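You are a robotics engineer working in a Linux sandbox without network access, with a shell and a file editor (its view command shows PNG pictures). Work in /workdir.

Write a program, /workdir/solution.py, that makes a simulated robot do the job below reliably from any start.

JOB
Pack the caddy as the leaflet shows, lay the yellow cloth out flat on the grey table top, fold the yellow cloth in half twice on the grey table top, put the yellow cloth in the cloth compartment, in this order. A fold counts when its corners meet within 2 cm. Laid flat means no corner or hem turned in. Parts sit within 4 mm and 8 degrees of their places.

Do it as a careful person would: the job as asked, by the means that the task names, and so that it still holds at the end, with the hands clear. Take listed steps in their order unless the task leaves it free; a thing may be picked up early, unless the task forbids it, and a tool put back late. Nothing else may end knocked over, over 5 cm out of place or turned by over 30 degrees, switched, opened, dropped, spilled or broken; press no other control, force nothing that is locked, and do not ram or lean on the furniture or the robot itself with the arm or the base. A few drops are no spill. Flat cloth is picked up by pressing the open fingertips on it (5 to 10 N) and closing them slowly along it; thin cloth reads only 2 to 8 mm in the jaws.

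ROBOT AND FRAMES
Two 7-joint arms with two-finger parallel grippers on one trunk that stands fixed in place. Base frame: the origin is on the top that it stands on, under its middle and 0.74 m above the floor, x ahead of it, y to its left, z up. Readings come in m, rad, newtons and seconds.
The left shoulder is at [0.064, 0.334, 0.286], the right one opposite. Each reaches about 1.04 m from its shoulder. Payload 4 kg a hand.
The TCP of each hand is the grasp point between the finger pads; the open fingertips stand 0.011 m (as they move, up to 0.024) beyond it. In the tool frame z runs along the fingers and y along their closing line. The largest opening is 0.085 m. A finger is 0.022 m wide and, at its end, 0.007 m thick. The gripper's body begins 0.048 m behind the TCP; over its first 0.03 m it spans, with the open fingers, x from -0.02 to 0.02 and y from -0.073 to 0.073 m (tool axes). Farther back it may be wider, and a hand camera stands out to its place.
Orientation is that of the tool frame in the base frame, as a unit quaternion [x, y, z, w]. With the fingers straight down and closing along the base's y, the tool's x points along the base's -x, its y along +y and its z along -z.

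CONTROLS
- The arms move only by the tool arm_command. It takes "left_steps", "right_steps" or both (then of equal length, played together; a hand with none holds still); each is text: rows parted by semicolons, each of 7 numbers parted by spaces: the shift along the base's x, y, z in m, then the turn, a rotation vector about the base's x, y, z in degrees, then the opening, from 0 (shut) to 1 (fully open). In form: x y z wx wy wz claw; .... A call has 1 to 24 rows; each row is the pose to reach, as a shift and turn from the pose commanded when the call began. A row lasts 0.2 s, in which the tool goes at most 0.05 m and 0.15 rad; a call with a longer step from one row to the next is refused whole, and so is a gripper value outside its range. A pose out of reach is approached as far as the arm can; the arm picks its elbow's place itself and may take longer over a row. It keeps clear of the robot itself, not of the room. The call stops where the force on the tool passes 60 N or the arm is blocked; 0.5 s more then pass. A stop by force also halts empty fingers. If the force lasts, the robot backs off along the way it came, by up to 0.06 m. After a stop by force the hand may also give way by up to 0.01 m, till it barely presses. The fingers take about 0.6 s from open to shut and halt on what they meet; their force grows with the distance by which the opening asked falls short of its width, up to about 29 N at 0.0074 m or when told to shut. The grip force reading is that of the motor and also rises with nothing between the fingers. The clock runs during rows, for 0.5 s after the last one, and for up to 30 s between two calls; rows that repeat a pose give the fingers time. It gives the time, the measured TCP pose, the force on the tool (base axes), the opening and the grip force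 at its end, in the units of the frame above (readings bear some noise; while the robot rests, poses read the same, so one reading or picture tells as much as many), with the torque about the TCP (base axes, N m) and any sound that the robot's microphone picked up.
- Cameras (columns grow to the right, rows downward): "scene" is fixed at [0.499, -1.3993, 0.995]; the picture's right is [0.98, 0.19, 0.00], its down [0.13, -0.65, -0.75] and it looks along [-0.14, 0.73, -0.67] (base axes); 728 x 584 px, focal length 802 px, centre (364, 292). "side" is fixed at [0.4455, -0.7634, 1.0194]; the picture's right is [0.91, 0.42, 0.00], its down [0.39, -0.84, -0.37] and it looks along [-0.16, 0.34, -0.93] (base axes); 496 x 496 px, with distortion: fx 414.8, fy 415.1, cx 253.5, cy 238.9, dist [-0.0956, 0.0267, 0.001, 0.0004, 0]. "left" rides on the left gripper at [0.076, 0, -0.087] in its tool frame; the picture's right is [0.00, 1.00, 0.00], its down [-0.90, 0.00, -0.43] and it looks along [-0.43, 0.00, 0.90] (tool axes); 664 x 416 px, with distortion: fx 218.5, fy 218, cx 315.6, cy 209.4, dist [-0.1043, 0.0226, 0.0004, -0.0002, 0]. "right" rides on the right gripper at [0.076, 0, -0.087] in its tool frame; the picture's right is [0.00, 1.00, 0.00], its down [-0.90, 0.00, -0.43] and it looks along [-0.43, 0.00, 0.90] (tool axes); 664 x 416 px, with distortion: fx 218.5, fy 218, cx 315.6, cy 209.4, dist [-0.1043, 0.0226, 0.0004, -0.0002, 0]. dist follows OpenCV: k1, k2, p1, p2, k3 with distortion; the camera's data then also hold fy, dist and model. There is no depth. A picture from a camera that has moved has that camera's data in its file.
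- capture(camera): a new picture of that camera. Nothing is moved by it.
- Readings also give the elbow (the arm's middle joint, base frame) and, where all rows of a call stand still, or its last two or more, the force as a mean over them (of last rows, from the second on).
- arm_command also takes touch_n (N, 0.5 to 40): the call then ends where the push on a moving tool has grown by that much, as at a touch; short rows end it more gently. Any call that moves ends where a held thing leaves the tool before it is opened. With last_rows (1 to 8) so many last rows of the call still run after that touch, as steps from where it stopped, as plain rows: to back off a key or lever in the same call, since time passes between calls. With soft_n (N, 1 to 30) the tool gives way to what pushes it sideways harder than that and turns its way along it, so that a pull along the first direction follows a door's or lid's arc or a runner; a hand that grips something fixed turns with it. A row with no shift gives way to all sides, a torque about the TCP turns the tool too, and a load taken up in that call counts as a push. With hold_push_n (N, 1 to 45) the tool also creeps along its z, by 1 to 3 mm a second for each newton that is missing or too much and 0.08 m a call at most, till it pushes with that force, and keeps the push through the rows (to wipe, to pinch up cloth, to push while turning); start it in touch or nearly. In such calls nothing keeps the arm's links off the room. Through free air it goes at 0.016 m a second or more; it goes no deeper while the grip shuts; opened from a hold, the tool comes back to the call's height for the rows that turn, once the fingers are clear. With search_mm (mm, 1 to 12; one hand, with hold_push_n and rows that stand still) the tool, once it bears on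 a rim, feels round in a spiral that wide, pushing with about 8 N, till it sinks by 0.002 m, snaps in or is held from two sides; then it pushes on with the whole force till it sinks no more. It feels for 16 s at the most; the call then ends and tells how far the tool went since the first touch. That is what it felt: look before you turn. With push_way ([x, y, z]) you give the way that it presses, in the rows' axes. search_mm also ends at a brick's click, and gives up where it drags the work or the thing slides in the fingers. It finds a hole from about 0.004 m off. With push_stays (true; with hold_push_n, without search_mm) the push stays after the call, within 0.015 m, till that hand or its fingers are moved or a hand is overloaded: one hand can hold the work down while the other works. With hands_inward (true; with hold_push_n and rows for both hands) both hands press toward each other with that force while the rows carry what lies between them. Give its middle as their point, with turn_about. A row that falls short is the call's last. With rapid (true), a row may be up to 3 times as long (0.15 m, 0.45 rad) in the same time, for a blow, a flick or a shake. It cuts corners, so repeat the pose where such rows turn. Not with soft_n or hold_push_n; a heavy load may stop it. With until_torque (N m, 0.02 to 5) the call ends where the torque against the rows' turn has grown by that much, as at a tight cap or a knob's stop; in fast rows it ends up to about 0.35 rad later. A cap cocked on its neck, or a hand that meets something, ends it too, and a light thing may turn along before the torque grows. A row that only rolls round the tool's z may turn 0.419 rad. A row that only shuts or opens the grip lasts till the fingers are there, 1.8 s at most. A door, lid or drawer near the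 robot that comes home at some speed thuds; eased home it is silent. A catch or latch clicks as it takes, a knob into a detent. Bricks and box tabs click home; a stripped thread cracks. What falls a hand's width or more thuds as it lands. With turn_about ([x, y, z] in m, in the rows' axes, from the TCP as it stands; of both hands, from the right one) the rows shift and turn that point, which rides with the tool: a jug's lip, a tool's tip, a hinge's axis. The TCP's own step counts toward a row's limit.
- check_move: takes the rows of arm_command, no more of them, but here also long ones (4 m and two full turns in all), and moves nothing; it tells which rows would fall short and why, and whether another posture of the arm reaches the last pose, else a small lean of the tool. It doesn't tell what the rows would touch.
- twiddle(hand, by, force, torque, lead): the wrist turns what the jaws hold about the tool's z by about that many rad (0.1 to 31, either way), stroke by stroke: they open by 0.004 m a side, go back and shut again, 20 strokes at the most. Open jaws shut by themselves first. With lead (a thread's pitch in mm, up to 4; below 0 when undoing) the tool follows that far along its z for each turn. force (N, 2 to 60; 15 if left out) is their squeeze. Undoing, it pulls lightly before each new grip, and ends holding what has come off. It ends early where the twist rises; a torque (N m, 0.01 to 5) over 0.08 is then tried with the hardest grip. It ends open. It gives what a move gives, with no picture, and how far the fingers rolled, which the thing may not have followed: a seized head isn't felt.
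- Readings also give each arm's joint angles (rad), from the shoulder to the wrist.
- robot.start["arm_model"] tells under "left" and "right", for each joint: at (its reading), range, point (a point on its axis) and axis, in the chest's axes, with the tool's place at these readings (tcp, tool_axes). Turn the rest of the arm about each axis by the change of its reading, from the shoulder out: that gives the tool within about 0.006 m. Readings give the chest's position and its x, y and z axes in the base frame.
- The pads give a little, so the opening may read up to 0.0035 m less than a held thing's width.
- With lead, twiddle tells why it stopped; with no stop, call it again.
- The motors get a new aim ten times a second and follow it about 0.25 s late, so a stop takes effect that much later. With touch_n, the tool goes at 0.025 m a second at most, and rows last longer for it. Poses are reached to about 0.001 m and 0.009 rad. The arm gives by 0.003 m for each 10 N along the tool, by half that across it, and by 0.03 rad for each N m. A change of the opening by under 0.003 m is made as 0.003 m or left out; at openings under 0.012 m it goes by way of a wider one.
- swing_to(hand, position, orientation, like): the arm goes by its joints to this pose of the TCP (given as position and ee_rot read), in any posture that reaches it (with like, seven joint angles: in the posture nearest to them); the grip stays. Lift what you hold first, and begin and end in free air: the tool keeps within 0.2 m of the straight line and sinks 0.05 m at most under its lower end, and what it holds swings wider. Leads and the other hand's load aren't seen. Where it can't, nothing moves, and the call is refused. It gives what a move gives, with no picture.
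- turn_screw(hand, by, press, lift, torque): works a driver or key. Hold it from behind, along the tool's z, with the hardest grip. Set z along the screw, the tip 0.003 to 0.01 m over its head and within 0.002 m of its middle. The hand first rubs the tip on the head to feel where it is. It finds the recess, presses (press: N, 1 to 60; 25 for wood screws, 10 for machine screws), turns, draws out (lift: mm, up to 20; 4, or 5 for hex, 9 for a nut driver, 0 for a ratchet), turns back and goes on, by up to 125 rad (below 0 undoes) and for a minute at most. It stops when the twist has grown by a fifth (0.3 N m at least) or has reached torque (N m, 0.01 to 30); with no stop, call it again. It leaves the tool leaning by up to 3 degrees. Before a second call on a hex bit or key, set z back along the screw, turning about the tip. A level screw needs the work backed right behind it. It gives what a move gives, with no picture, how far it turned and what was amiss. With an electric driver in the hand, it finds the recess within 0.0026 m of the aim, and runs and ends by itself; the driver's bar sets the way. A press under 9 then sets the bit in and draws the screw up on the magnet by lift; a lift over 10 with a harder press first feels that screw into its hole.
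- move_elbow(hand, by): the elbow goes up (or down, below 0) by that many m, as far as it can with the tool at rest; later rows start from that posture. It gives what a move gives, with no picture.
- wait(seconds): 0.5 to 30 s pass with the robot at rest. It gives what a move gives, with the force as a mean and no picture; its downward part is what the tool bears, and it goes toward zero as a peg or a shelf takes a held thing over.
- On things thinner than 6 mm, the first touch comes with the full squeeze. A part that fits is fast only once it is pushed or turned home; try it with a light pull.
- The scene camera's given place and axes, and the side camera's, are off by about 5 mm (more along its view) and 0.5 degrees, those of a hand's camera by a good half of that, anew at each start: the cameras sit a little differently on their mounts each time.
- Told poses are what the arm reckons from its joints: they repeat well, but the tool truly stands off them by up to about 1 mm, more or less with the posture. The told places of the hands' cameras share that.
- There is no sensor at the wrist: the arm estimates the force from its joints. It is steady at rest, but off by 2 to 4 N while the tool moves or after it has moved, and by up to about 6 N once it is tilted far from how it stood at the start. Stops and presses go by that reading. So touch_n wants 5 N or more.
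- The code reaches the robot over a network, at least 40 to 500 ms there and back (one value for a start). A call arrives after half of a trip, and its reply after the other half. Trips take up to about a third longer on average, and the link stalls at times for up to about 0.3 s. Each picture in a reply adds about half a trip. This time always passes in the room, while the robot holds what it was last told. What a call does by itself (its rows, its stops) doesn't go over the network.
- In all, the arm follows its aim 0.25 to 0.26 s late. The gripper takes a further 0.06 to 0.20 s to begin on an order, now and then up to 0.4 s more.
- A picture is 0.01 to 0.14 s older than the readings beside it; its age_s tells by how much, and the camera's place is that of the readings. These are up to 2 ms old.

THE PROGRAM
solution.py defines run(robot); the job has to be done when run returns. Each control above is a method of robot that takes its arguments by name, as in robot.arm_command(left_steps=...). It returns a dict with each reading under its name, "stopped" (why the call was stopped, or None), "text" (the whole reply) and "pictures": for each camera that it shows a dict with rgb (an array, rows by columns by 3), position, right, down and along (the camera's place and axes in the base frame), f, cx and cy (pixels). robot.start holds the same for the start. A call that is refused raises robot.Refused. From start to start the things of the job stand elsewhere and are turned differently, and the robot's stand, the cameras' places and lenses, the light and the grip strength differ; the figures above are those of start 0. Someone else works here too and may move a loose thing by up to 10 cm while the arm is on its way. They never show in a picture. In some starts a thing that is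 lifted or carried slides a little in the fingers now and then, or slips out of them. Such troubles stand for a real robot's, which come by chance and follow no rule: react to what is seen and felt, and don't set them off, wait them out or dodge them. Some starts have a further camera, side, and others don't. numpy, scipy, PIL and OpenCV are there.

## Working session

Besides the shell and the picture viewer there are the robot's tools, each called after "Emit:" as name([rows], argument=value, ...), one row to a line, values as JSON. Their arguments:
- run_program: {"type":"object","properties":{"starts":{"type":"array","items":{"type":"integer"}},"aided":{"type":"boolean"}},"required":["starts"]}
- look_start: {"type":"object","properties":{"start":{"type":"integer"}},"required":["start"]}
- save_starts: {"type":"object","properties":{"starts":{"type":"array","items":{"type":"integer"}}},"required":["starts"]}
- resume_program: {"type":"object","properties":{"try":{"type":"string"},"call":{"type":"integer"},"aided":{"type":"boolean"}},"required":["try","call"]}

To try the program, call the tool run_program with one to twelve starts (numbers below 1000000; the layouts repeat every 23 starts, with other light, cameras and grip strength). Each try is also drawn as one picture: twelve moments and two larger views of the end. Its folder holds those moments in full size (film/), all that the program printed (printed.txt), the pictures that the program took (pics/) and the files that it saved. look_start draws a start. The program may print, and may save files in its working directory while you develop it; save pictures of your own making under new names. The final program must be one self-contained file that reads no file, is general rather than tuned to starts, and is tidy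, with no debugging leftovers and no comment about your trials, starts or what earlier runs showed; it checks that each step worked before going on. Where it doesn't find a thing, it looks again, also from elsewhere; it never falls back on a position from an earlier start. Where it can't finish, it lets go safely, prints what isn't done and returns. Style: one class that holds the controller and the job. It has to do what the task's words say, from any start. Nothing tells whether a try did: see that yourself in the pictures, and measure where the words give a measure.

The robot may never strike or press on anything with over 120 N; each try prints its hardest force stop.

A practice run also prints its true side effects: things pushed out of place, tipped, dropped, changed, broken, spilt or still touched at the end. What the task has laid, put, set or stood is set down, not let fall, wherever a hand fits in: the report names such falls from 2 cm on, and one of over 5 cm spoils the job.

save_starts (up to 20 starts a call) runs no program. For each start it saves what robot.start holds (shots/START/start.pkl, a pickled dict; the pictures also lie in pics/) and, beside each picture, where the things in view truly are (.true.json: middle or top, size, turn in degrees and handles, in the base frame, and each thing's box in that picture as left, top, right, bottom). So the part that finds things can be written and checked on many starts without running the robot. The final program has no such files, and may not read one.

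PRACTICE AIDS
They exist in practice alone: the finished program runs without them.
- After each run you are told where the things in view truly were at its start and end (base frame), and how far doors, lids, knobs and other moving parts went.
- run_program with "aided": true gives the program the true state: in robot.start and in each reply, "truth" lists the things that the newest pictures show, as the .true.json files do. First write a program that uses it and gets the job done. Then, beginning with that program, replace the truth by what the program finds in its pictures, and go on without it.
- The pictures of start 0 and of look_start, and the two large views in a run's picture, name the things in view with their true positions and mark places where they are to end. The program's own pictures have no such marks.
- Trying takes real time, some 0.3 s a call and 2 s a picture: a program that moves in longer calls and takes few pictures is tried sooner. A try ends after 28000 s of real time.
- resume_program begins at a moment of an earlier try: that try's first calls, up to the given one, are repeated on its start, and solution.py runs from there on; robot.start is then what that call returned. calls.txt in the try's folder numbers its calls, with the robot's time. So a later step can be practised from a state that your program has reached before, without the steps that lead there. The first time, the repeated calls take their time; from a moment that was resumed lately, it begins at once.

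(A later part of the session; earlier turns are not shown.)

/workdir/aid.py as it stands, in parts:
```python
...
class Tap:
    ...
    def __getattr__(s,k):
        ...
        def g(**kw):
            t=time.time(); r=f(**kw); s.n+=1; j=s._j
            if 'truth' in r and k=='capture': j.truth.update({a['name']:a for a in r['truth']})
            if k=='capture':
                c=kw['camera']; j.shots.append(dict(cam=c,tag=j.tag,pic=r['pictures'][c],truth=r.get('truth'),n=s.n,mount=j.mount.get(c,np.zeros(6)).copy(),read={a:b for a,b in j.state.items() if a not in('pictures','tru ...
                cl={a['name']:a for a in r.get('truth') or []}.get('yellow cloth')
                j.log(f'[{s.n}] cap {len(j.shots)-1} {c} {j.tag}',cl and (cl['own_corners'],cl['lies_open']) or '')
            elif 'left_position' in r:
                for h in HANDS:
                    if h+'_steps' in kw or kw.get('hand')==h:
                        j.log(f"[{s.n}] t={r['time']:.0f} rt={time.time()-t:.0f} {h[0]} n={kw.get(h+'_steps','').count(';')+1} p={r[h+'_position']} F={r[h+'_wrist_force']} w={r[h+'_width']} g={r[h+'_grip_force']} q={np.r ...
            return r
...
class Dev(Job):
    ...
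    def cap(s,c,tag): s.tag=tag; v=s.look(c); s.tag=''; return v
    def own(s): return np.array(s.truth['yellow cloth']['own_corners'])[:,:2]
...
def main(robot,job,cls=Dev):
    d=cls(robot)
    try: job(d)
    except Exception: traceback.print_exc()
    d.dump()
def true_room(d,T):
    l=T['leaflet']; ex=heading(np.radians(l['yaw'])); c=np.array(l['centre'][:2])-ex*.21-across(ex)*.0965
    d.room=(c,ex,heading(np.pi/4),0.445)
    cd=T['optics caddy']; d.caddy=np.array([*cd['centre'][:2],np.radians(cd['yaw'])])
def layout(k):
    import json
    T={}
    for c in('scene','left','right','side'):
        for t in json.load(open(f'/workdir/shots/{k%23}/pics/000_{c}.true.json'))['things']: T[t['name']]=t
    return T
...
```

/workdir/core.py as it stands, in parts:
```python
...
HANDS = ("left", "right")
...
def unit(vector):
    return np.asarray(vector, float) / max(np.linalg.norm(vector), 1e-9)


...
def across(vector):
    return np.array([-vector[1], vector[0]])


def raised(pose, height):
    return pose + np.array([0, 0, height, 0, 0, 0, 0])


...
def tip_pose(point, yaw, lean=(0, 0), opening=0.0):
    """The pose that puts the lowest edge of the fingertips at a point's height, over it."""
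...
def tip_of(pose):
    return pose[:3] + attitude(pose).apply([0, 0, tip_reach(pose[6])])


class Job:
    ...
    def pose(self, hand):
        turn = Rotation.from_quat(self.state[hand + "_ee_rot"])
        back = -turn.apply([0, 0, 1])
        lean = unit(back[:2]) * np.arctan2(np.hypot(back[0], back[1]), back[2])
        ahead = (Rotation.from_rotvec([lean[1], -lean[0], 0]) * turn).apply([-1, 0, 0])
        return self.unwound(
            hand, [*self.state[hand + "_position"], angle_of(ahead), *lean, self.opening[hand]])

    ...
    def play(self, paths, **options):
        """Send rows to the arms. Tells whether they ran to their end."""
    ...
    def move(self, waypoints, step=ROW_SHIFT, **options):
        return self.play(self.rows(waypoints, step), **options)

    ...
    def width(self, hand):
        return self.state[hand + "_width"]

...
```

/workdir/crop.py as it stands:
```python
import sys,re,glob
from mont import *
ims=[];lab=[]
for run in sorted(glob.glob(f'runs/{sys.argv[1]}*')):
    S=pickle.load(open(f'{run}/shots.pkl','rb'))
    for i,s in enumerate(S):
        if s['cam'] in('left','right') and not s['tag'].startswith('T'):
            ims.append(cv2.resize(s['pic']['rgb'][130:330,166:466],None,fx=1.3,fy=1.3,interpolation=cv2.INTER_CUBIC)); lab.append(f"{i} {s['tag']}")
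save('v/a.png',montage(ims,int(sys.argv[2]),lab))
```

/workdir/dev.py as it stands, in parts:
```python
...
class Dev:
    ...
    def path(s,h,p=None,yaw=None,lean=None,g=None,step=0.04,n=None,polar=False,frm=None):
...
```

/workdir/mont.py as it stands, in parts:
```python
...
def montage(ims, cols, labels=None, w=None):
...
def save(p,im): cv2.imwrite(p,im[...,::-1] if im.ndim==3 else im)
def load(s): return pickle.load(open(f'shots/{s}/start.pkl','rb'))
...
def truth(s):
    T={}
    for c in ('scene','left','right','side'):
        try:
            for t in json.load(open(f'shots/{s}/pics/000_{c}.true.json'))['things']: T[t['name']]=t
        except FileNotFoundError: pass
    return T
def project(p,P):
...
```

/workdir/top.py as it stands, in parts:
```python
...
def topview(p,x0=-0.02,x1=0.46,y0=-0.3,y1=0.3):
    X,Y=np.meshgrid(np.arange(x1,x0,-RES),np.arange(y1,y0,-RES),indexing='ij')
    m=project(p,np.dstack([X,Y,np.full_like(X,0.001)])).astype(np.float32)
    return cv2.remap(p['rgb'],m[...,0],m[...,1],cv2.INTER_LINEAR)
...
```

```bash
cd /workdir; python3 top.py 018 4; cut -c1-200 runs/018_start1/log.txt; tail -1 runs/018_start1/calls.txt
```

```text
[1] cap 0 right T0 ([[0.097, -0.165, 0.006], [0.114, 0.117, 0.001], [0.38, 0.111, 0.003], [0.379, -0.173, 0.004]], 0.97)
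[2] t=108 rt=4 l n=12 p=[0.2419, 0.1002, 0.1121] F=[2.5, 1.1, -0.5] w=0.034 g=0.0 q=[1.1, 0.3, 0.2, 2.3, -0.1, 0.6, 0.8] 
[2] t=108 rt=4 r n=12 p=[0.2337, -0.1516, 0.1136] F=[-2.4, 0.3, 0.9] w=0.0336 g=0.0 q=[1.3, 0.3, 0.5, 2.3, -0.1, 0.7, -2.4] 
[3] t=110 rt=2 l n=2 p=[0.2424, 0.0999, 0.0252] F=[3.0, -0.9, -0.3] w=0.034 g=0.1 q=[1.0, 0.6, 0.1, 2.4, -0.2, 0.2, 0.9] 
[3] t=110 rt=2 r n=2 p=[0.2333, -0.1509, 0.0266] F=[0.3, 0.5, 1.3] w=0.0336 g=0.0 q=[1.2, 0.6, 0.3, 2.4, -0.2, 0.3, -2.2] 
[4] t=112 rt=10 l n=9 p=[0.2425, 0.0985, 0.0253] F=[1.7, 0.2, 6.6] w=0.0019 g=17.9 q=[1.0, 0.6, 0.1, 2.4, -0.2, 0.2, 0.9] 
[4] t=112 rt=10 r n=9 p=[0.2341, -0.1506, 0.0258] F=[-1.2, 0.7, 7.2] w=0.0019 g=17.7 q=[1.1, 0.6, 0.3, 2.4, -0.3, 0.3, -2.2] 
[5] t=115 rt=12 l n=11 p=[0.1323, 0.0731, 0.1942] F=[5.0, 1.1, -0.1] w=0.0019 g=17.2 q=[1.4, 0.1, 0.1, 2.2, -0.0, 0.9, 0.0] 
[5] t=115 rt=12 r n=11 p=[0.1986, -0.1725, 0.1943] F=[-0.6, 2.9, 0.8] w=0.0019 g=17.5 q=[1.3, -0.1, 0.4, 2.4, 0.1, 0.9, -2.2] 
[6] t=118 rt=15 l n=13 p=[0.2717, 0.1092, 0.0279] F=[0.3, -0.7, 3.1] w=0.0019 g=17.7 q=[0.8, 0.6, 0.1, 2.3, -0.1, 0.3, 0.6] 
[6] t=118 rt=15 r n=13 p=[0.336, -0.1344, 0.0271] F=[-1.7, 3.1, 4.4] w=0.0019 g=17.4 q=[0.8, 0.6, 0.3, 2.2, -0.4, 0.4, -1.5] 
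[7] t=121 rt=10 l n=3 p=[0.2718, 0.1094, 0.0287] F=[1.5, 0.0, -1.1] w=0.0295 g=0.0 q=[0.8, 0.6, 0.1, 2.3, -0.1, 0.3, 0.6] 
[7] t=121 rt=10 r n=3 p=[0.3359, -0.1346, 0.0262] F=[-1.6, 2.0, 2.5] w=0.03 g=0.1 q=[0.8, 0.6, 0.3, 2.2, -0.4, 0.4, -1.5] 
[8] t=122 rt=3 l n=2 p=[0.2715, 0.1096, 0.1167] F=[2.2, 2.1, -1.6] w=0.0295 g=0.0 q=[0.9, 0.3, 0.1, 2.2, -0.1, 0.6, 0.6] 
[8] t=122 rt=3 r n=2 p=[0.3359, -0.1349, 0.1168] F=[-2.7, 0.4, 0.8] w=0.03 g=0.1 q=[1.0, 0.4, 0.4, 2.2, -0.3, 0.7, -1.6] 
[9] t=122 rt=2 l n=1 p=[0.2717, 0.1092, 0.12] F=[2.8, 1.6, -1.1] w=0.0295 g=0.1 q=[0.9, 0.3, 0.1, 2.2, -0.1, 0.6, 0.6] 
[9] t=122 rt=2 r n=1 p=[0.336, -0.135, 0.1194] F=[-2.6, 0.0, 0.4] w=0.03 g=0.0 q=[1.0, 0.4, 0.4, 2.1, -0.2, 0.7, -1.6] 
[10] t=125 rt=3 l n=10 p=[0.2992, 0.1668, 0.3595] F=[2.8, 0.4, -1.5] w=0.0295 g=0.1 q=[0.8, -0.1, 0.2, 1.7, 0.0, 1.5, 0.8] 
[10] t=125 rt=3 r n=10 p=[0.1974, 0.0002, 0.2908] F=[-0.2, 1.9, 2.7] w=0.0852 g=0.0 q=[1.3, 0.1, 0.1, 1.8, -0.0, 1.2, -1.2] 
[11] cap 1 right T1 ([[0.208, -0.165, 0.007], [0.189, 0.079, 0.001], [0.161, 0.098, 0.001], [0.236, -0.177, 0.001]], 0.48)
[12] t=129 rt=4 l n=16 p=[0.2087, -0.0377, 0.1137] F=[0.7, 2.8, -0.5] w=0.0389 g=0.1 q=[1.2, 0.5, -0.1, 2.0, 0.4, 0.8, 1.2] 
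[12] t=129 rt=4 r n=16 p=[0.3313, -0.0035, 0.1131] F=[-1.0, 1.1, 1.6] w=0.04 g=0.1 q=[0.9, 0.6, 0.1, 1.7, -0.2, 1.0, -0.4] 
[13] t=130 rt=2 l n=2 p=[0.2088, -0.0354, 0.0262] F=[3.0, 1.4, 2.9] w=0.0389 g=0.4 q=[1.3, 0.7, -0.0, 2.0, 0.5, 0.5, 1.1] 
[13] t=130 rt=2 r n=2 p=[0.3312, -0.0031, 0.0259] F=[-2.4, 1.3, 1.1] w=0.04 g=0.1 q=[0.8, 0.8, 0.1, 1.8, -0.2, 0.8, -0.4] 
[14] t=138 rt=33 l n=9 p=[0.2093, -0.038, 0.0275] F=[3.2, 1.1, 7.8] w=0.0072 g=3.3 q=[1.3, 0.7, -0.0, 2.0, 0.5, 0.5, 1.1] 
[14] t=138 rt=33 r n=9 p=[0.332, -0.0023, 0.0254] F=[-1.0, -0.5, 7.5] w=0.0 g=7.3 q=[0.8, 0.8, 0.1, 1.8, -0.2, 0.8, -0.4] 
[15] t=139 rt=6 l n=2 p=[0.2093, -0.038, 0.0275] F=[3.3, 1.1, 7.8] w=0.0072 g=3.8 q=[1.3, 0.7, -0.0, 2.0, 0.5, 0.5, 1.1] 
[15] t=139 rt=6 r n=2 p=[0.332, -0.0023, 0.0254] F=[-1.0, -0.2, 7.5] w=0.0 g=7.9 q=[0.8, 0.8, 0.1, 1.8, -0.2, 0.8, -0.4] 
[16] cap 2 left g ([[0.195, -0.152, 0.007], [0.181, 0.063, 0.002], [0.151, 0.076, 0.001], [0.221, -0.167, 0.001]], 0.46)
[17] cap 3 right g ([[0.195, -0.152, 0.007], [0.181, 0.063, 0.002], [0.151, 0.076, 0.001], [0.221, -0.167, 0.001]], 0.46)
[18] t=142 rt=14 l n=11 p=[0.1382, 0.0598, 0.1951] F=[3.0, 1.6, -0.1] w=0.0032 g=20.0 q=[1.3, 0.1, -0.3, 2.2, 0.3, 0.9, 1.2] 
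[18] t=142 rt=14 r n=11 p=[0.2599, 0.0892, 0.196] F=[-1.4, 1.5, 2.0] w=0.0 g=7.9 q=[1.1, 0.6, 0.0, 1.5, -0.2, 1.3, -0.7] 
[19] cap 4 left h ([[0.08, 0.025, 0.072], [0.091, 0.065, 0.044], [0.066, 0.055, 0.053], [0.073, 0.04, 0.053]], 0.11)
[20] cap 5 right h ([[0.081, 0.018, 0.075], [0.092, 0.053, 0.044], [0.069, 0.039, 0.053], [0.075, 0.03, 0.054]], 0.12)
[21] t=145 rt=17 l n=13 p=[0.1772, -0.0816, 0.0298] F=[0.3, 1.8, 5.0] w=0.0036 g=19.9 q=[1.3, 0.7, -0.1, 1.9, 0.5, 0.6, 1.0] 
[21] t=145 rt=17 r n=13 p=[0.299, -0.0476, 0.0274] F=[-1.4, 0.9, 0.9] w=0.0 g=7.9 q=[0.8, 0.7, 0.0, 2.0, -0.2, 0.7, -0.3] 
[22] t=148 rt=11 l n=3 p=[0.1772, -0.0821, 0.0305] F=[0.5, 1.6, 0.4] w=0.0304 g=0.0 q=[1.3, 0.7, -0.1, 1.9, 0.5, 0.6, 1.0] 
[22] t=148 rt=11 r n=3 p=[0.2991, -0.0475, 0.0275] F=[-1.5, 1.0, 0.6] w=0.03 g=0.1 q=[0.8, 0.7, 0.0, 2.0, -0.2, 0.7, -0.3] 
[23] t=149 rt=2 l n=2 p=[0.1766, -0.0814, 0.1188] F=[0.9, 0.7, -2.6] w=0.0304 g=0.0 q=[1.3, 0.5, -0.2, 1.8, 0.4, 0.8, 1.1] 
[23] t=149 rt=2 r n=2 p=[0.2986, -0.0478, 0.1183] F=[-1.5, 0.4, 1.2] w=0.03 g=0.1 q=[0.8, 0.5, 0.1, 1.9, -0.2, 0.9, -0.4] 
[24] cap 6 right T2 ([[0.096, -0.015, 0.001], [0.105, 0.03, 0.001], [0.083, 0.008, 0.002], [0.092, 0.008, 0.001]], 0.25)
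89 148.9 s capture
```

View /workdir/v/a.png

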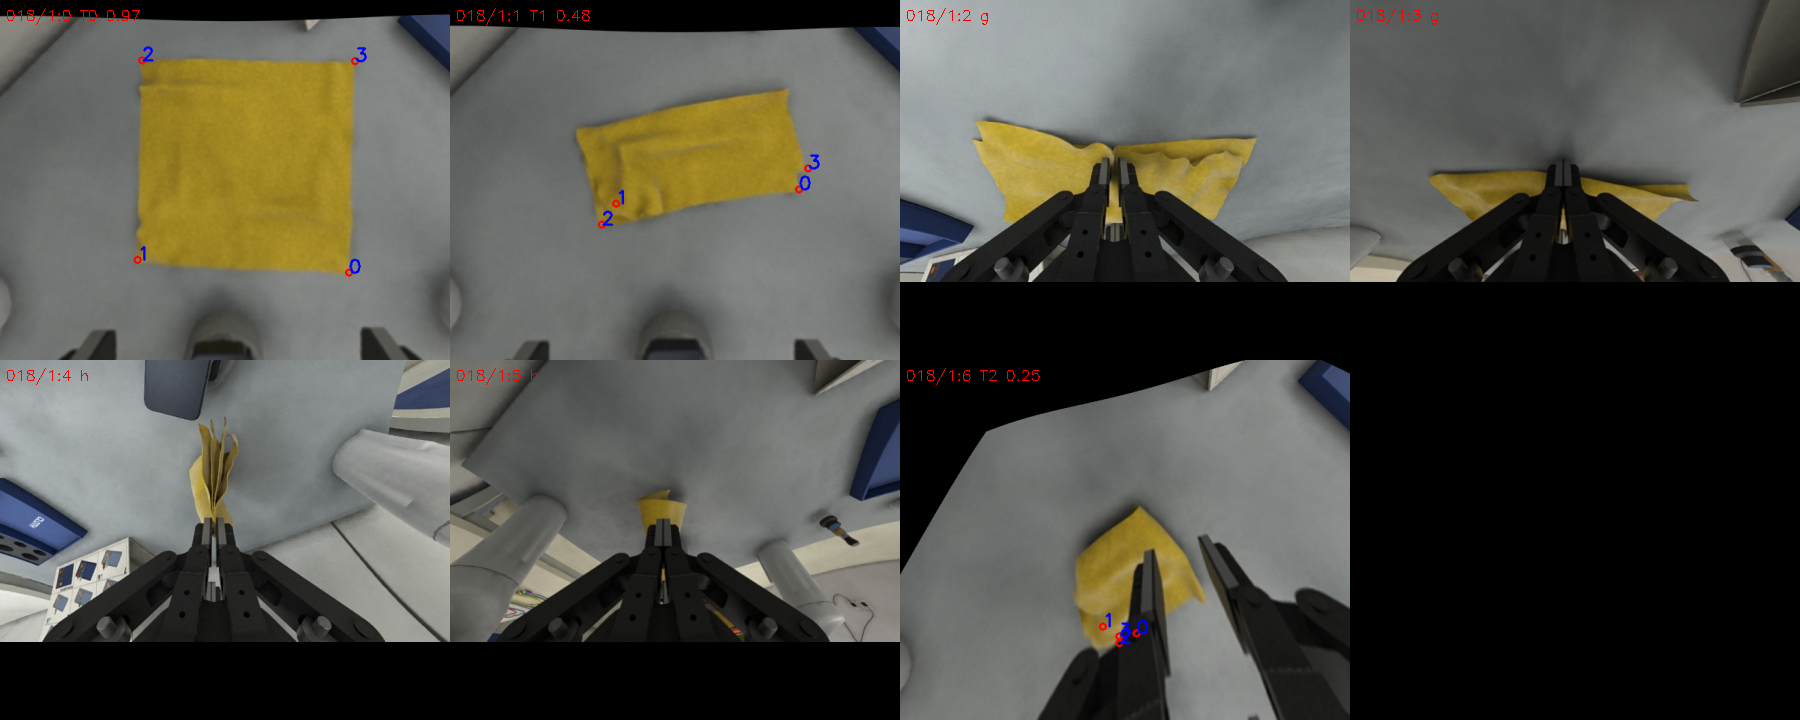

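```bash
cd /workdir; cat > solution.py <<'E'
import sys; sys.path.insert(0,'/workdir')
from aid import *
L=0.285
def job(d):
    true_room(d,layout(1))
    P={h:d.pose(h) for h in HANDS}; T={h:tip_of(P[h]) for h in HANDS}
    e=unit((T['right']-T['left'])[:2]); f=across(e)
    def go(pts,step):
        d.move({h:np.array([tip_pose([*(T[h][:2]+f*x),z],P[h][3],P[h][4:6]) for x,z in pts]) for h in HANDS},step)
    def report(name):
        d.cap('left',name); C=d.own(); print(name,'upper-lower fwd/side mm',[np.round(np.array([(C[a]-C[b])@f,(C[a]-C[b])@e])*1000).tolist() for a,b in((1,2),(0,3))],'len',np.round((0.11+T['left'][:2]@f-C@f)*1000))
    def trial(name,x0,top,wait,pts,step):
        go([(0.03,0.06),(x0,top)],0.03)
        if wait:
            for k in range(wait):
                d.state=d.robot.wait(seconds=1.0)
                if name=='a': d.cap('left','x'); print(np.round((d.own()@f-T['left'][:2]@f-x0)*1000),d.truth['yellow cloth']['own_corners'][0][2])
        go(pts,step); report(name)
    trial('a',-0.04,0.17,4,[(-0.025,0.1225),(0.03,0.08),(0.075,0.03),(0.11,0.003)],0.022)
    trial('b',-0.09,0.15,2,[(-0.04,0.115),(0.07,0.025),(0.11,0.003)],0.015)
    trial('c',-0.09,0.15,0,[(-0.04,0.115),(0.07,0.025),(0.11,0.003)],0.03)
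    trial('d',-0.09,0.125,0,[(-0.04,0.11),(0.07,0.025),(0.11,0.003)],0.02)
    trial('e',-0.09,0.15,2,[(-0.04,0.115),(0.07,0.025),(0.11,0.003)],0.045)
def run(robot): main(robot,job)
E
```

```text
(no output)
```

Emit:
resume_program(try="018_start1", call=69, aided=true)

```text
start 1: the program ran to its end; ended at 154 s after 27 calls; force stops 0; side effects: lens cloth is still touched; picture: runs/019_start1/film.png
truly, at the start (base frame, m): optics caddy middle [0.478, -0.413, 0.014], turned -44.0 degrees; air blower middle [0.458, -0.642, 0.049], turned -95.0 degrees; lens cleaner bottle middle [0.391, -0.681, 0.044], turned -72.0 degrees; swab tube middle [0.394, -0.546, 0.04], turned 126.0 degrees; lens brush middle [0.202, -0.426, 0.037], turned -111.0 degrees; magnifying loupe middle [0.222, -0.365, 0.022], turned 23.0 degrees; blue cover glass pot middle [0.315, -0.522, 0.018], turned 127.0 degrees; orange cover glass pot middle [0.558, -0.744, 0.018], turned -14.0 degrees; yellow cloth middle [0.204, -0.168, 0.019], its own corners [[0.109, -0.147, 0.001], [0.204, -0.171, 0.001], [0.333, -0.166, 0.001], [0.2, -0.229, 0.001]], 21% lying open; grey table top top [0.354, -0.212, 0.0], turned -45.0 degrees; cloth compartment top [0.433, -0.37, 0.006], turned -44.0 degrees; leaflet middle [0.634, -0.201, 0.133], turned -47.0 degrees
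truly, at the end (base frame, m): optics caddy middle [0.478, -0.413, 0.014], turned -44.0 degrees; air blower middle [0.458, -0.642, 0.049], turned -95.0 degrees; lens cleaner bottle middle [0.391, -0.681, 0.044], turned -72.0 degrees; swab tube middle [0.394, -0.546, 0.04], turned 126.0 degrees; lens brush middle [0.202, -0.426, 0.037], turned -111.0 degrees; magnifying loupe middle [0.222, -0.365, 0.022], turned 23.0 degrees; blue cover glass pot middle [0.315, -0.522, 0.018], turned 127.0 degrees; orange cover glass pot middle [0.558, -0.744, 0.018], turned -14.0 degrees; yellow cloth middle [0.291, -0.026, 0.003], its own corners [[0.216, -0.154, 0.01], [0.27, 0.094, 0.001], [0.225, 0.119, 0.001], [0.216, -0.168, 0.001]], 49% lying open; grey table top top [0.354, -0.212, 0.0], turned -45.0 degrees; cloth compartment top [0.433, -0.37, 0.006], turned -44.0 degrees; leaflet middle [0.634, -0.201, 0.133], turned -47.0 degrees
[-16. -22.   1.  -0.] 0.044
[-16. -23.  -0.  -0.] 0.044
[-16. -24.  -0.  -1.] 0.044
[-16. -25.  -0.  -1.] 0.044
a upper-lower fwd/side mm [[32.0, 25.0], [-3.0, -10.0]] len [130.  94. 126. 126.]
b upper-lower fwd/side mm [[44.0, 30.0], [-1.0, -13.0]] len [129.  84. 128. 127.]
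c upper-lower fwd/side mm [[43.0, 35.0], [1.0, -15.0]] len [128.  85. 128. 129.]
d upper-lower fwd/side mm [[47.0, 24.0], [-21.0, -13.0]] len [124.  82. 129. 102.]
e upper-lower fwd/side mm [[46.0, 23.0], [-0.0, -14.0]] len [128.  82. 128. 127.]
```

```bash
cd /workdir; python3 top.py 019 3 '^[a-e]' 500; tail -1 runs/019_start1/calls.txt
```

```text
96 154.1 s capture
```

View /workdir/v/a.png

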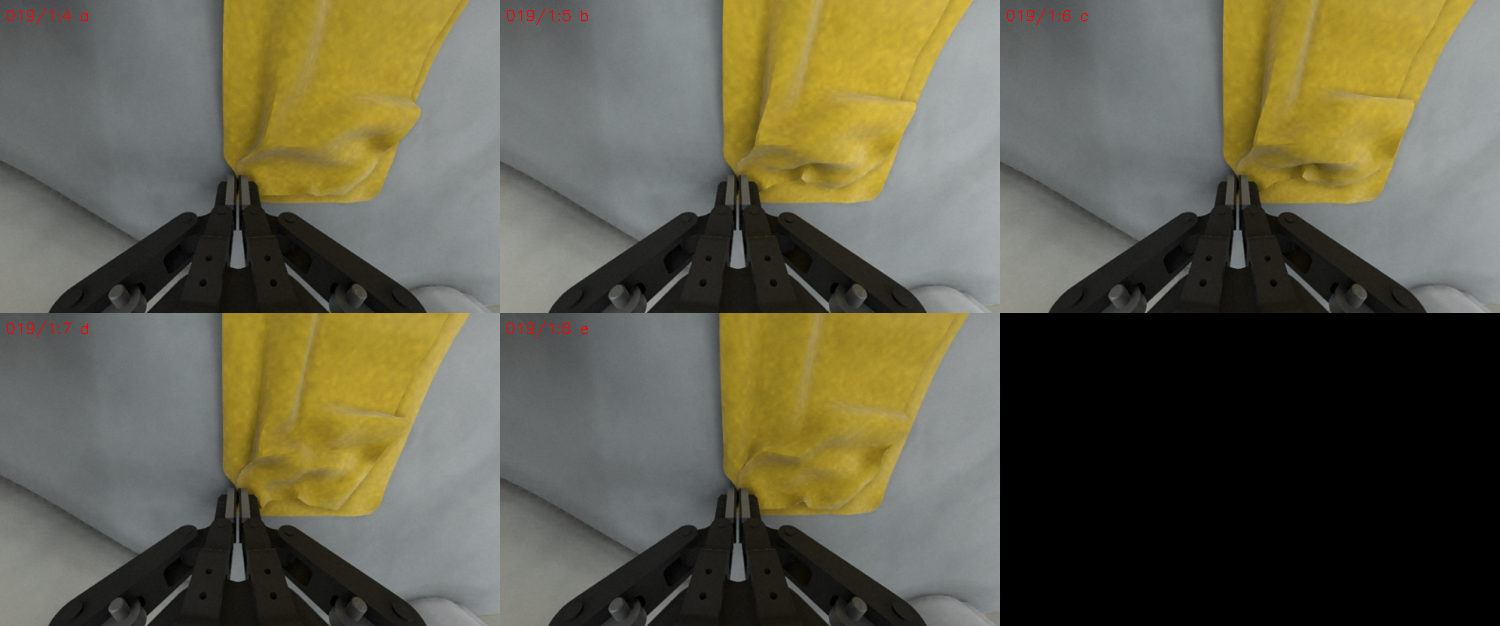

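```bash
cd /workdir; python3 - <<'E'
from mont import *
S=pickle.load(open('runs/019_start1/shots.pkl','rb'))
A=pickle.load(open('runs/012_start1/shots.pkl','rb'))
import top
ims=[cv2.resize(S[3]['pic']['rgb'][:300,130:530],None,fx=2,fy=2,interpolation=cv2.INTER_CUBIC),cv2.resize(top.topview(A[0]['pic'])[50:400,130:530],None,fx=2,fy=2,interpolation=cv2.INTER_CUBIC)]
save('v/a.png',montage(ims,2))
E
ls runs/019_start1/film; cat runs/019_start1/log.txt | cut -c1-170 | head -12
```

```text
00_105s.png
01_112s.png
02_112s.png
03_119s.png
04_127s.png
05_127s.png
06_135s.png
07_135s.png
08_143s.png
09_152s.png
10_152s.png
11_154s.png
[1] t=114 rt=8 l n=8 p=[0.2015, 0.1013, 0.1917] F=[2.7, 0.8, -0.4] w=0.0019 g=17.9 q=[1.2, 0.1, 0.2, 2.2, -0.0, 0.9, 0.6] 
[1] t=114 rt=8 r n=8 p=[0.1936, -0.1497, 0.1932] F=[-0.5, 3.8, -0.7] w=0.0019 g=17.5 q=[1.5, 0.1, 0.5, 2.2, 0.1, 1.0, -2.6] 
[3] cap 0 left x ([[0.178, -0.149, 0.044], [0.18, 0.084, 0.072], [0.204, 0.117, 0.036], [0.193, -0.167, 0.041]], 0.15)
[5] cap 1 left x ([[0.178, -0.149, 0.044], [0.179, 0.083, 0.072], [0.203, 0.117, 0.036], [0.193, -0.167, 0.041]], 0.15)
[7] cap 2 left x ([[0.178, -0.149, 0.044], [0.178, 0.083, 0.072], [0.203, 0.117, 0.036], [0.192, -0.167, 0.041]], 0.15)
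[9] cap 3 left x ([[0.178, -0.149, 0.044], [0.177, 0.083, 0.072], [0.203, 0.117, 0.036], [0.192, -0.167, 0.041]], 0.15)
[10] t=125 rt=14 l n=14 p=[0.3522, 0.0944, 0.0269] F=[0.7, 0.6, 2.1] w=0.0019 g=18.2 q=[0.8, 0.6, 0.1, 2.1, -0.2, 0.4, 1.1] 
[10] t=125 rt=14 r n=14 p=[0.3433, -0.1544, 0.0286] F=[-2.5, 0.9, 1.7] w=0.0019 g=17.2 q=[0.9, 0.6, 0.4, 2.2, -0.2, 0.5, -2.0] 
[11] cap 4 left a ([[0.214, -0.159, 0.007], [0.258, 0.092, 0.002], [0.227, 0.118, 0.001], [0.217, -0.169, 0.001]], 0.49)
[12] t=127 rt=11 l n=10 p=[0.1521, 0.1011, 0.1743] F=[5.6, 0.3, 0.8] w=0.0019 g=18.0 q=[1.3, 0.1, 0.2, 2.3, -0.0, 0.8, 0.4] 
[12] t=127 rt=11 r n=10 p=[0.1434, -0.1474, 0.1745] F=[-0.8, 2.1, 1.2] w=0.0019 g=17.4 q=[1.6, 0.0, 0.4, 2.3, 0.0, 0.9, -2.8] 
[15] t=135 rt=18 l n=19 p=[0.3523, 0.0937, 0.0272] F=[1.1, 2.3, 0.3] w=0.0019 g=18.1 q=[0.8, 0.6, 0.1, 2.1, -0.2, 0.4, 1.1] 
```

View /workdir/v/a.png

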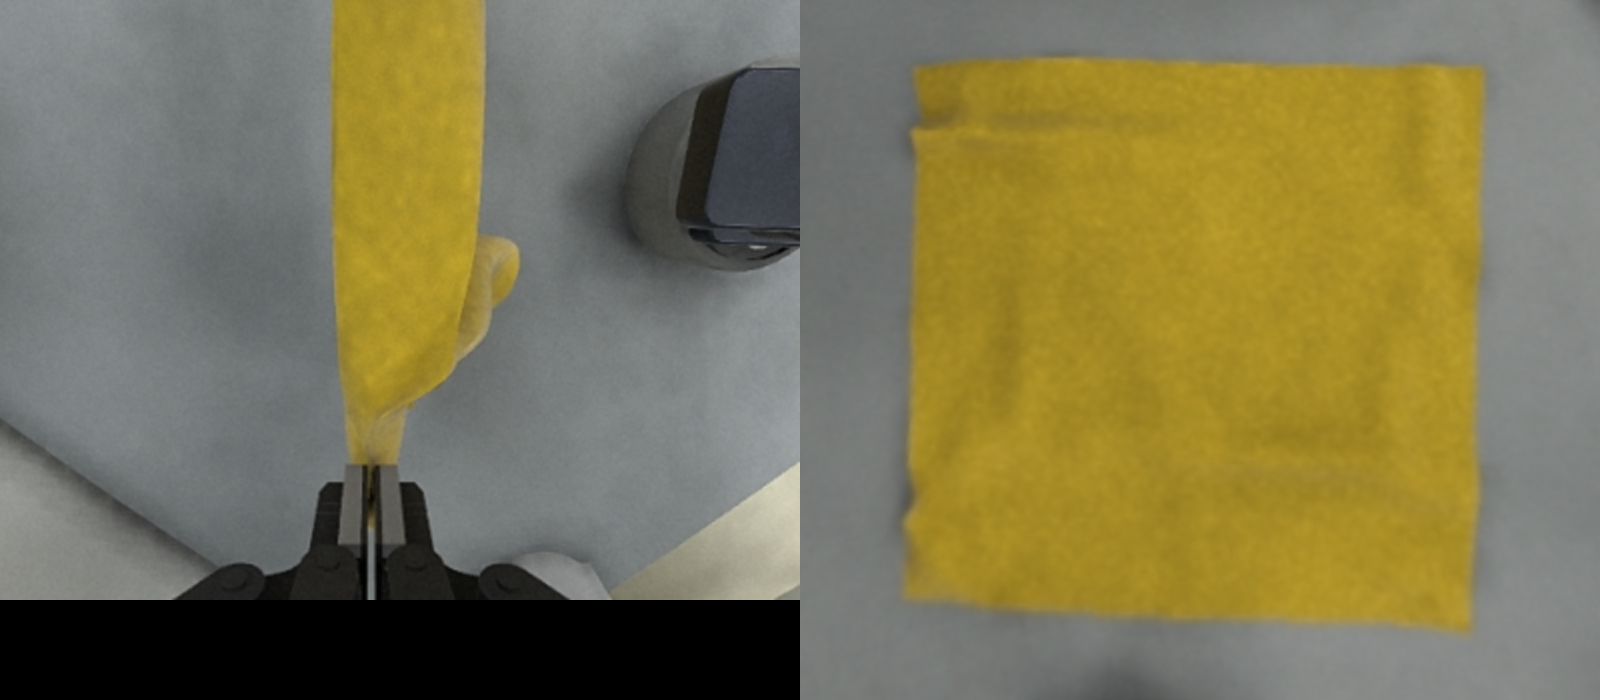

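```bash
cd /workdir; cat > solution.py <<'E'
import sys; sys.path.insert(0,'/workdir')
from aid import *
def job(d):
    true_room(d,layout(1))
    P={h:d.pose(h) for h in HANDS}
    def rep(name,c='left'):
        d.cap(c,name); print(name,d.truth['yellow cloth']['own_corners'],[d.state[h+'_wrist_force'] for h in HANDS])
    def rows(offs,**kw): d.play({h:np.array([P[h]+[*o,0,0,0,0] for o in offs]) for h in HANDS},**kw)
    rep('0','scene'); rep('0','right')
    d.move({'left':P['left']+[0,0.004,0,0,0,0,0]}); rep('stretch'); P={h:d.pose(h) for h in HANDS}
    rows([(0,0,0.04),(0,0,0.08),(0,0,0.08),(0,0,0.17),(0,0,0.03),(0,0,0.17),(0,0,0.03),(0,0,0.17),(0,0,0.03),(0,0,0.03)],rapid=True); rep('vert')
    rows([(0.06,0,0.03),(-0.04,0,0.03),(0.06,0,0.03),(-0.04,0,0.03),(0.06,0,0.03),(0,0,0.03),(0,0,0)],rapid=True); d.state=d.robot.wait(seconds=1.5); rep('hor'); rep('hor','scene')
def run(robot): main(robot,job)
E
```

```text
(no output)
```

Emit:
resume_program(try="019_start1", call=78, aided=true)

```text
start 1: the program ran to its end; ended at 132 s after 10 calls; force stops 0; side effects: lens cloth is still touched; picture: runs/020_start1/film.png
truly, at the start (base frame, m): optics caddy middle [0.478, -0.413, 0.014], turned -44.0 degrees; air blower middle [0.458, -0.642, 0.049], turned -95.0 degrees; lens cleaner bottle middle [0.391, -0.681, 0.044], turned -72.0 degrees; swab tube middle [0.394, -0.546, 0.04], turned 126.0 degrees; lens brush middle [0.202, -0.426, 0.037], turned -111.0 degrees; magnifying loupe middle [0.222, -0.365, 0.022], turned 23.0 degrees; blue cover glass pot middle [0.315, -0.522, 0.018], turned 127.0 degrees; orange cover glass pot middle [0.558, -0.744, 0.018], turned -14.0 degrees; yellow cloth middle [0.204, -0.168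, 0.019], its own corners [[0.109, -0.147, 0.001], [0.204, -0.171, 0.001], [0.333, -0.166, 0.001], [0.2, -0.229, 0.001]], 21% lying open; grey table top top [0.354, -0.212, 0.0], turned -45.0 degrees; cloth compartment top [0.433, -0.37, 0.006], turned -44.0 degrees; leaflet middle [0.634, -0.201, 0.133], turned -47.0 degrees
truly, at the end (base frame, m): optics caddy middle [0.478, -0.413, 0.014], turned -44.0 degrees; air blower middle [0.458, -0.642, 0.049], turned -95.0 degrees; lens cleaner bottle middle [0.391, -0.681, 0.044], turned -72.0 degrees; swab tube middle [0.394, -0.546, 0.04], turned 126.0 degrees; lens brush middle [0.202, -0.426, 0.037], turned -111.0 degrees; magnifying loupe middle [0.222, -0.365, 0.022], turned 23.0 degrees; blue cover glass pot middle [0.315, -0.522, 0.018], turned 127.0 degrees; orange cover glass pot middle [0.558, -0.744, 0.018], turned -14.0 degrees; yellow cloth middle [0.194, -0.022, 0.112], its own corners [[0.175, -0.146, 0.046], [0.186, 0.082, 0.072], [0.207, 0.115, 0.03], [0.196, -0.169, 0.041]], 15% lying open; grey table top top [0.354, -0.212, 0.0], turned -45.0 degrees; cloth compartment top [0.433, -0.37, 0.006], turned -44.0 degrees
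0 [[0.178, -0.149, 0.044], [0.178, 0.084, 0.072], [0.203, 0.117, 0.036], [0.192, -0.167, 0.041]] [[2.5, 0.6, 0.0], [-0.3, 3.3, -0.5]]
0 [[0.178, -0.149, 0.044], [0.179, 0.084, 0.072], [0.203, 0.117, 0.036], [0.192, -0.167, 0.041]] [[2.5, 0.6, 0.0], [-0.3, 3.3, -0.5]]
stretch [[0.175, -0.146, 0.046], [0.18, 0.084, 0.076], [0.205, 0.117, 0.036], [0.193, -0.167, 0.041]] [[2.5, -2.4, -0.3], [-0.3, 4.6, -0.4]]
vert [[0.175, -0.145, 0.077], [0.176, 0.084, 0.105], [0.202, 0.114, 0.061], [0.195, -0.17, 0.071]] [[4.4, 0.0, -0.9], [-0.8, 4.6, 0.4]]
hor [[0.178, -0.146, 0.045], [0.186, 0.082, 0.072], [0.207, 0.115, 0.03], [0.194, -0.169, 0.041]] [[2.8, -0.2, 1.3], [-1.3, 1.9, 2.2]]
hor [[0.176, -0.146, 0.045], [0.186, 0.082, 0.072], [0.21, 0.115, 0.03], [0.197, -0.169, 0.041]] [[2.8, -0.2, 1.3], [-1.3, 1.9, 2.2]]
```

```bash
cd /workdir; python3 - <<'E'
from mont import *
S=pickle.load(open('runs/020_start1/shots.pkl','rb'))
ims=[]
for s in S:
    p=s['pic']
    if s['cam']=='scene':
        u,v=project(p,[0.2,-0.02,0.1]).astype(int); ims.append(cv2.resize(p['rgb'][max(v-70,0):v+70,u-90:u+90],None,fx=3,fy=3,interpolation=cv2.INTER_CUBIC))
    else: ims.append(cv2.resize(p['rgb'][:280,150:510],None,fx=1.5,fy=1.5))
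save('v/a.png',montage(ims,3,[s['tag'] for s in S]))
E
```

```text
(no output)
```

View /workdir/v/a.png

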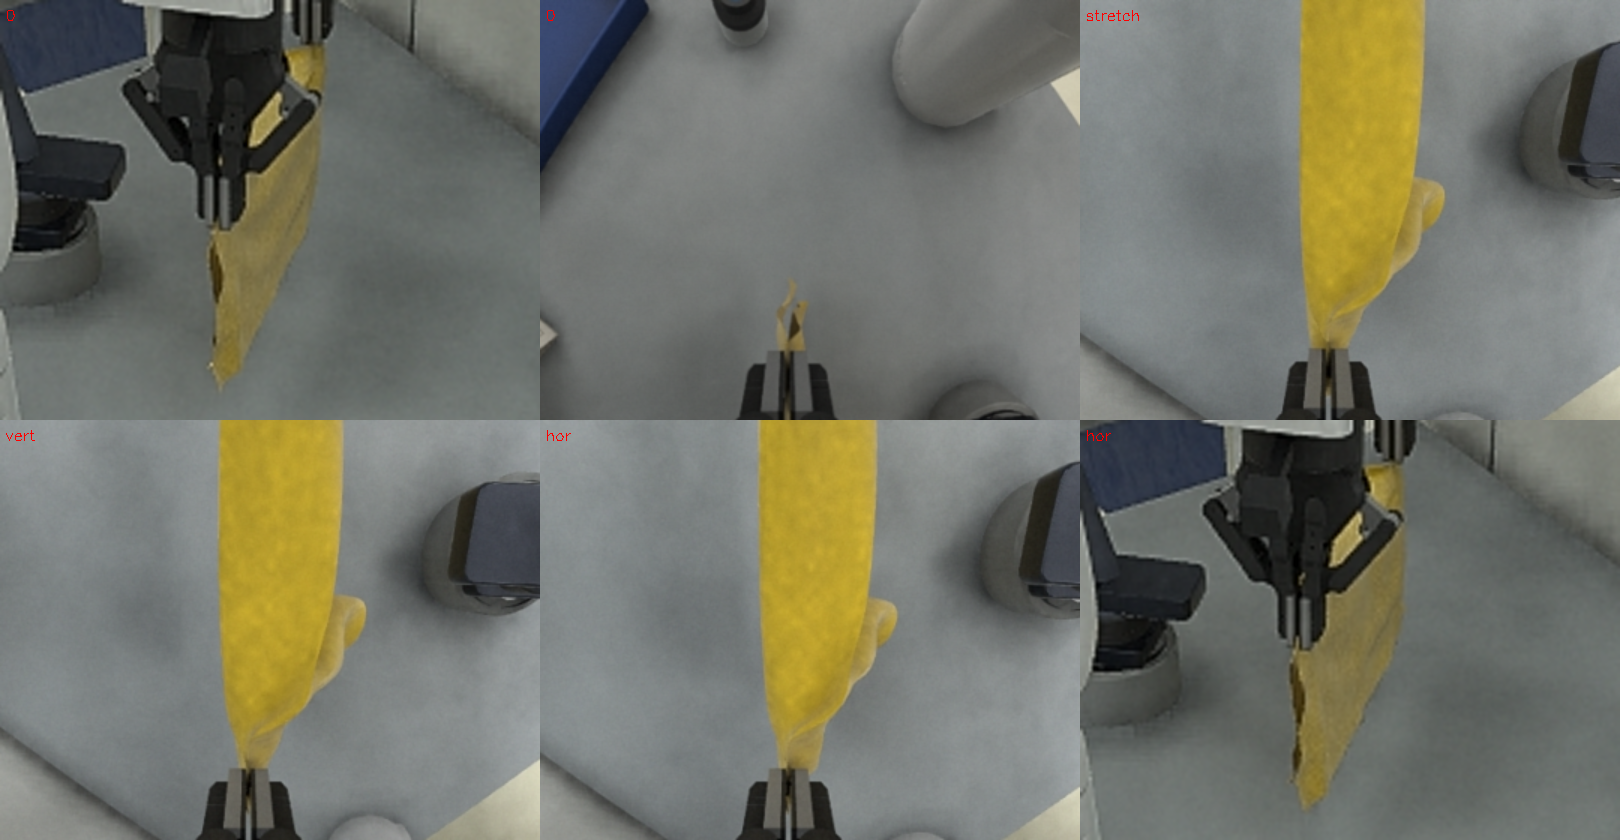

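```bash
cd /workdir; cat > solution.py <<'E'
import sys; sys.path.insert(0,'/workdir')
from aid import *
def job(d):
    true_room(d,layout(1))
    P={h:d.pose(h) for h in HANDS}
    def rep(name,c='left'):
        d.cap(c,name); print(name,d.truth['yellow cloth']['own_corners'])
    rep('0')
    for z in(0.03,0.06,0.09,0.12,0.15):
        d.move({h:raised(P[h],z) for h in HANDS},0.015); rep(str(z))
def run(robot): main(robot,job)
E
```

```text
(no output)
```

Emit:
resume_program(try="018_start1", call=69, aided=true)

```text
start 1: the program ran to its end; ended at 119 s after 11 calls; force stops 0; side effects: lens cloth is still touched; picture: runs/021_start1/film.png
truly, at the start (base frame, m): optics caddy middle [0.478, -0.413, 0.014], turned -44.0 degrees; air blower middle [0.458, -0.642, 0.049], turned -95.0 degrees; lens cleaner bottle middle [0.391, -0.681, 0.044], turned -72.0 degrees; swab tube middle [0.394, -0.546, 0.04], turned 126.0 degrees; lens brush middle [0.202, -0.426, 0.037], turned -111.0 degrees; magnifying loupe middle [0.222, -0.365, 0.022], turned 23.0 degrees; blue cover glass pot middle [0.315, -0.522, 0.018], turned 127.0 degrees; orange cover glass pot middle [0.558, -0.744, 0.018], turned -14.0 degrees; yellow cloth middle [0.204, -0.168, 0.019], its own corners [[0.109, -0.147, 0.001], [0.204, -0.171, 0.001], [0.333, -0.166, 0.001], [0.2, -0.229, 0.001]], 21% lying open; grey table top top [0.354, -0.212, 0.0], turned -45.0 degrees; cloth compartment top [0.433, -0.37, 0.006], turned -44.0 degrees; leaflet middle [0.634, -0.201, 0.133], turned -47.0 degrees
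truly, at the end (base frame, m): optics caddy middle [0.478, -0.413, 0.014], turned -44.0 degrees; air blower middle [0.458, -0.642, 0.049], turned -95.0 degrees; lens cleaner bottle middle [0.391, -0.681, 0.044], turned -72.0 degrees; swab tube middle [0.394, -0.546, 0.04], turned 126.0 degrees; lens brush middle [0.202, -0.426, 0.037], turned -111.0 degrees; magnifying loupe middle [0.222, -0.365, 0.022], turned 23.0 degrees; blue cover glass pot middle [0.315, -0.522, 0.018], turned 127.0 degrees; orange cover glass pot middle [0.558, -0.744, 0.018], turned -14.0 degrees; yellow cloth middle [0.238, -0.025, 0.094], its own corners [[0.214, -0.154, 0.027], [0.252, 0.083, 0.052], [0.247, 0.116, 0.02], [0.233, -0.168, 0.023]], 13% lying open; grey table top top [0.354, -0.212, 0.0], turned -45.0 degrees; cloth compartment top [0.433, -0.37, 0.006], turned -44.0 degrees; leaflet middle [0.634, -0.201, 0.133], turned -47.0 degrees
0 [[0.112, -0.163, 0.005], [0.136, 0.117, 0.001], [0.347, 0.123, 0.005], [0.363, -0.162, 0.004]]
0.03 [[0.113, -0.155, 0.006], [0.148, 0.121, 0.001], [0.355, 0.115, 0.004], [0.354, -0.168, 0.004]]
0.06 [[0.134, -0.153, 0.007], [0.182, 0.122, 0.001], [0.346, 0.11, 0.005], [0.335, -0.172, 0.004]]
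0.09 [[0.171, -0.154, 0.004], [0.205, 0.104, 0.001], [0.324, 0.11, 0.003], [0.304, -0.173, 0.003]]
0.12 [[0.207, -0.154, 0.001], [0.248, 0.076, 0.021], [0.292, 0.113, 0.003], [0.273, -0.171, 0.002]]
0.15 [[0.214, -0.155, 0.026], [0.253, 0.082, 0.053], [0.252, 0.116, 0.02], [0.237, -0.169, 0.023]]
```

```bash
cd /workdir; python3 top.py 021 3 '' 560
```

```text
(no output)
```

View /workdir/v/a.png

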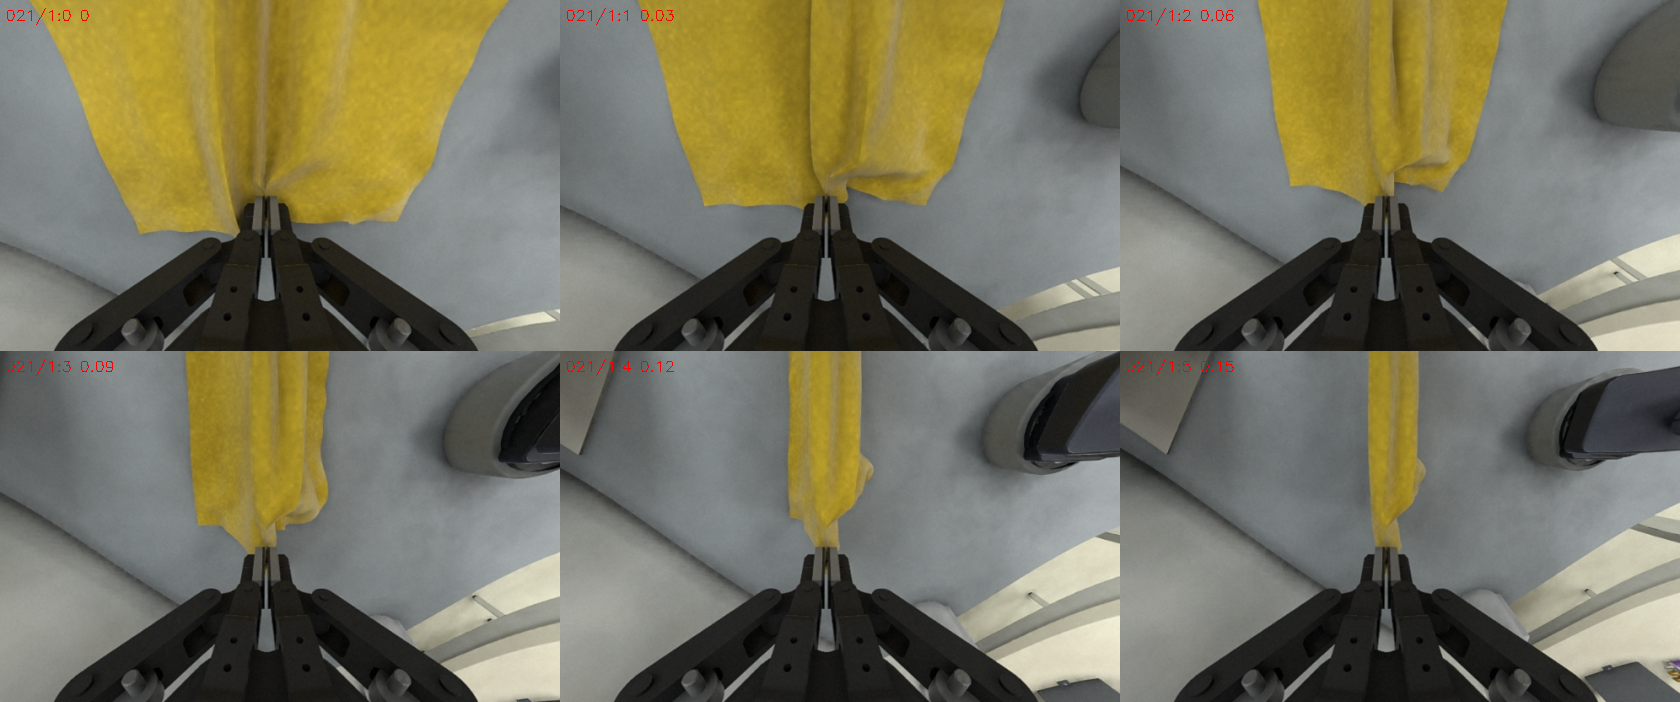

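```bash
cd /workdir; cat > solution.py <<'E'
import sys; sys.path.insert(0,'/workdir')
from aid import *
def job(d):
    true_room(d,layout(1))
    d.cap('left','0'); C=d.own()
    def rep(name,c='left'):
        d.cap(c,name); print(name,np.round((d.own()-C)*1000).tolist(),[d.width(h) for h in HANDS],[d.state[h+'_wrist_force'][2] for h in HANDS])
    def close(ws,**kw):
        paths={}
        for h in HANDS:
            paths[h]=np.tile(d.pose(h),(len(ws),1)); paths[h][:,6]=ws
        d.play(paths,**kw); rep(str(ws[-1]))
    close([0.034,0.034],hold_push_n=7)
    close([0.0297,0.0253,0.021],hold_push_n=7)
    close([0.0167,0.0123],hold_push_n=7)
    close([0.008],hold_push_n=7)
    close([0.0],hold_push_n=7)
def run(robot): main(robot,job)
E
```

```text
(no output)
```

Emit:
resume_program(try="018_start1", call=68, aided=true)

```text
start 1: the program ran to its end; ended at 120 s after 11 calls; force stops 0; side effects: lens cloth is still touched; picture: runs/022_start1/film.png
truly, at the start (base frame, m): optics caddy middle [0.478, -0.413, 0.014], turned -44.0 degrees; air blower middle [0.458, -0.642, 0.049], turned -95.0 degrees; lens cleaner bottle middle [0.391, -0.681, 0.044], turned -72.0 degrees; swab tube middle [0.394, -0.546, 0.04], turned 126.0 degrees; lens brush middle [0.202, -0.426, 0.037], turned -111.0 degrees; magnifying loupe middle [0.222, -0.365, 0.022], turned 23.0 degrees; blue cover glass pot middle [0.315, -0.522, 0.018], turned 127.0 degrees; orange cover glass pot middle [0.558, -0.744, 0.018], turned -14.0 degrees; yellow cloth middle [0.204, -0.168, 0.019], its own corners [[0.109, -0.147, 0.001], [0.204, -0.171, 0.001], [0.333, -0.166, 0.001], [0.2, -0.229, 0.001]], 21% lying open; grey table top top [0.354, -0.212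, 0.0], turned -45.0 degrees; cloth compartment top [0.433, -0.37, 0.006], turned -44.0 degrees; leaflet middle [0.634, -0.201, 0.133], turned -47.0 degrees
truly, at the end (base frame, m): optics caddy middle [0.478, -0.413, 0.014], turned -44.0 degrees; air blower middle [0.458, -0.642, 0.049], turned -95.0 degrees; lens cleaner bottle middle [0.391, -0.681, 0.044], turned -72.0 degrees; swab tube middle [0.394, -0.546, 0.04], turned 126.0 degrees; lens brush middle [0.202, -0.426, 0.037], turned -111.0 degrees; magnifying loupe middle [0.222, -0.365, 0.022], turned 23.0 degrees; blue cover glass pot middle [0.315, -0.522, 0.018], turned 127.0 degrees; orange cover glass pot middle [0.558, -0.744, 0.018], turned -14.0 degrees; yellow cloth middle [0.242, -0.027, 0.002], its own corners [[0.108, -0.166, 0.005], [0.127, 0.118, 0.001], [0.375, 0.112, 0.006], [0.363, -0.172, 0.004]], 89% lying open; grey table top top [0.354, -0.212, 0.0], turned -45.0 degrees; cloth compartment top [0.433, -0.37, 0.006], turned -44.0 degrees; leaflet middle [0.634, -0.201, 0.133], turned -47.0 degrees
0.034 [[0.0, 0.0], [0.0, 0.0], [0.0, 0.0], [0.0, 0.0]] [0.0343, 0.0336] [10.9, 3.2]
0.021 [[3.0, 0.0], [6.0, 1.0], [5.0, -1.0], [-8.0, 0.0]] [0.0192, 0.0184] [6.1, 7.8]
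0.0123 [[7.0, 0.0], [10.0, 2.0], [-2.0, 0.0], [-12.0, 2.0]] [0.0108, 0.0103] [4.8, 8.8]
0.008 [[10.0, -1.0], [13.0, 2.0], [-5.0, 1.0], [-16.0, 2.0]] [0.0067, 0.0053] [6.6, 7.3]
0.0 [[11.0, -1.0], [13.0, 1.0], [-5.0, 1.0], [-16.0, 2.0]] [0.0065, 0.0019] [7.4, 7.1]
```

```bash
cd /workdir; python3 crop.py 022 3
```

```text
(no output)
```

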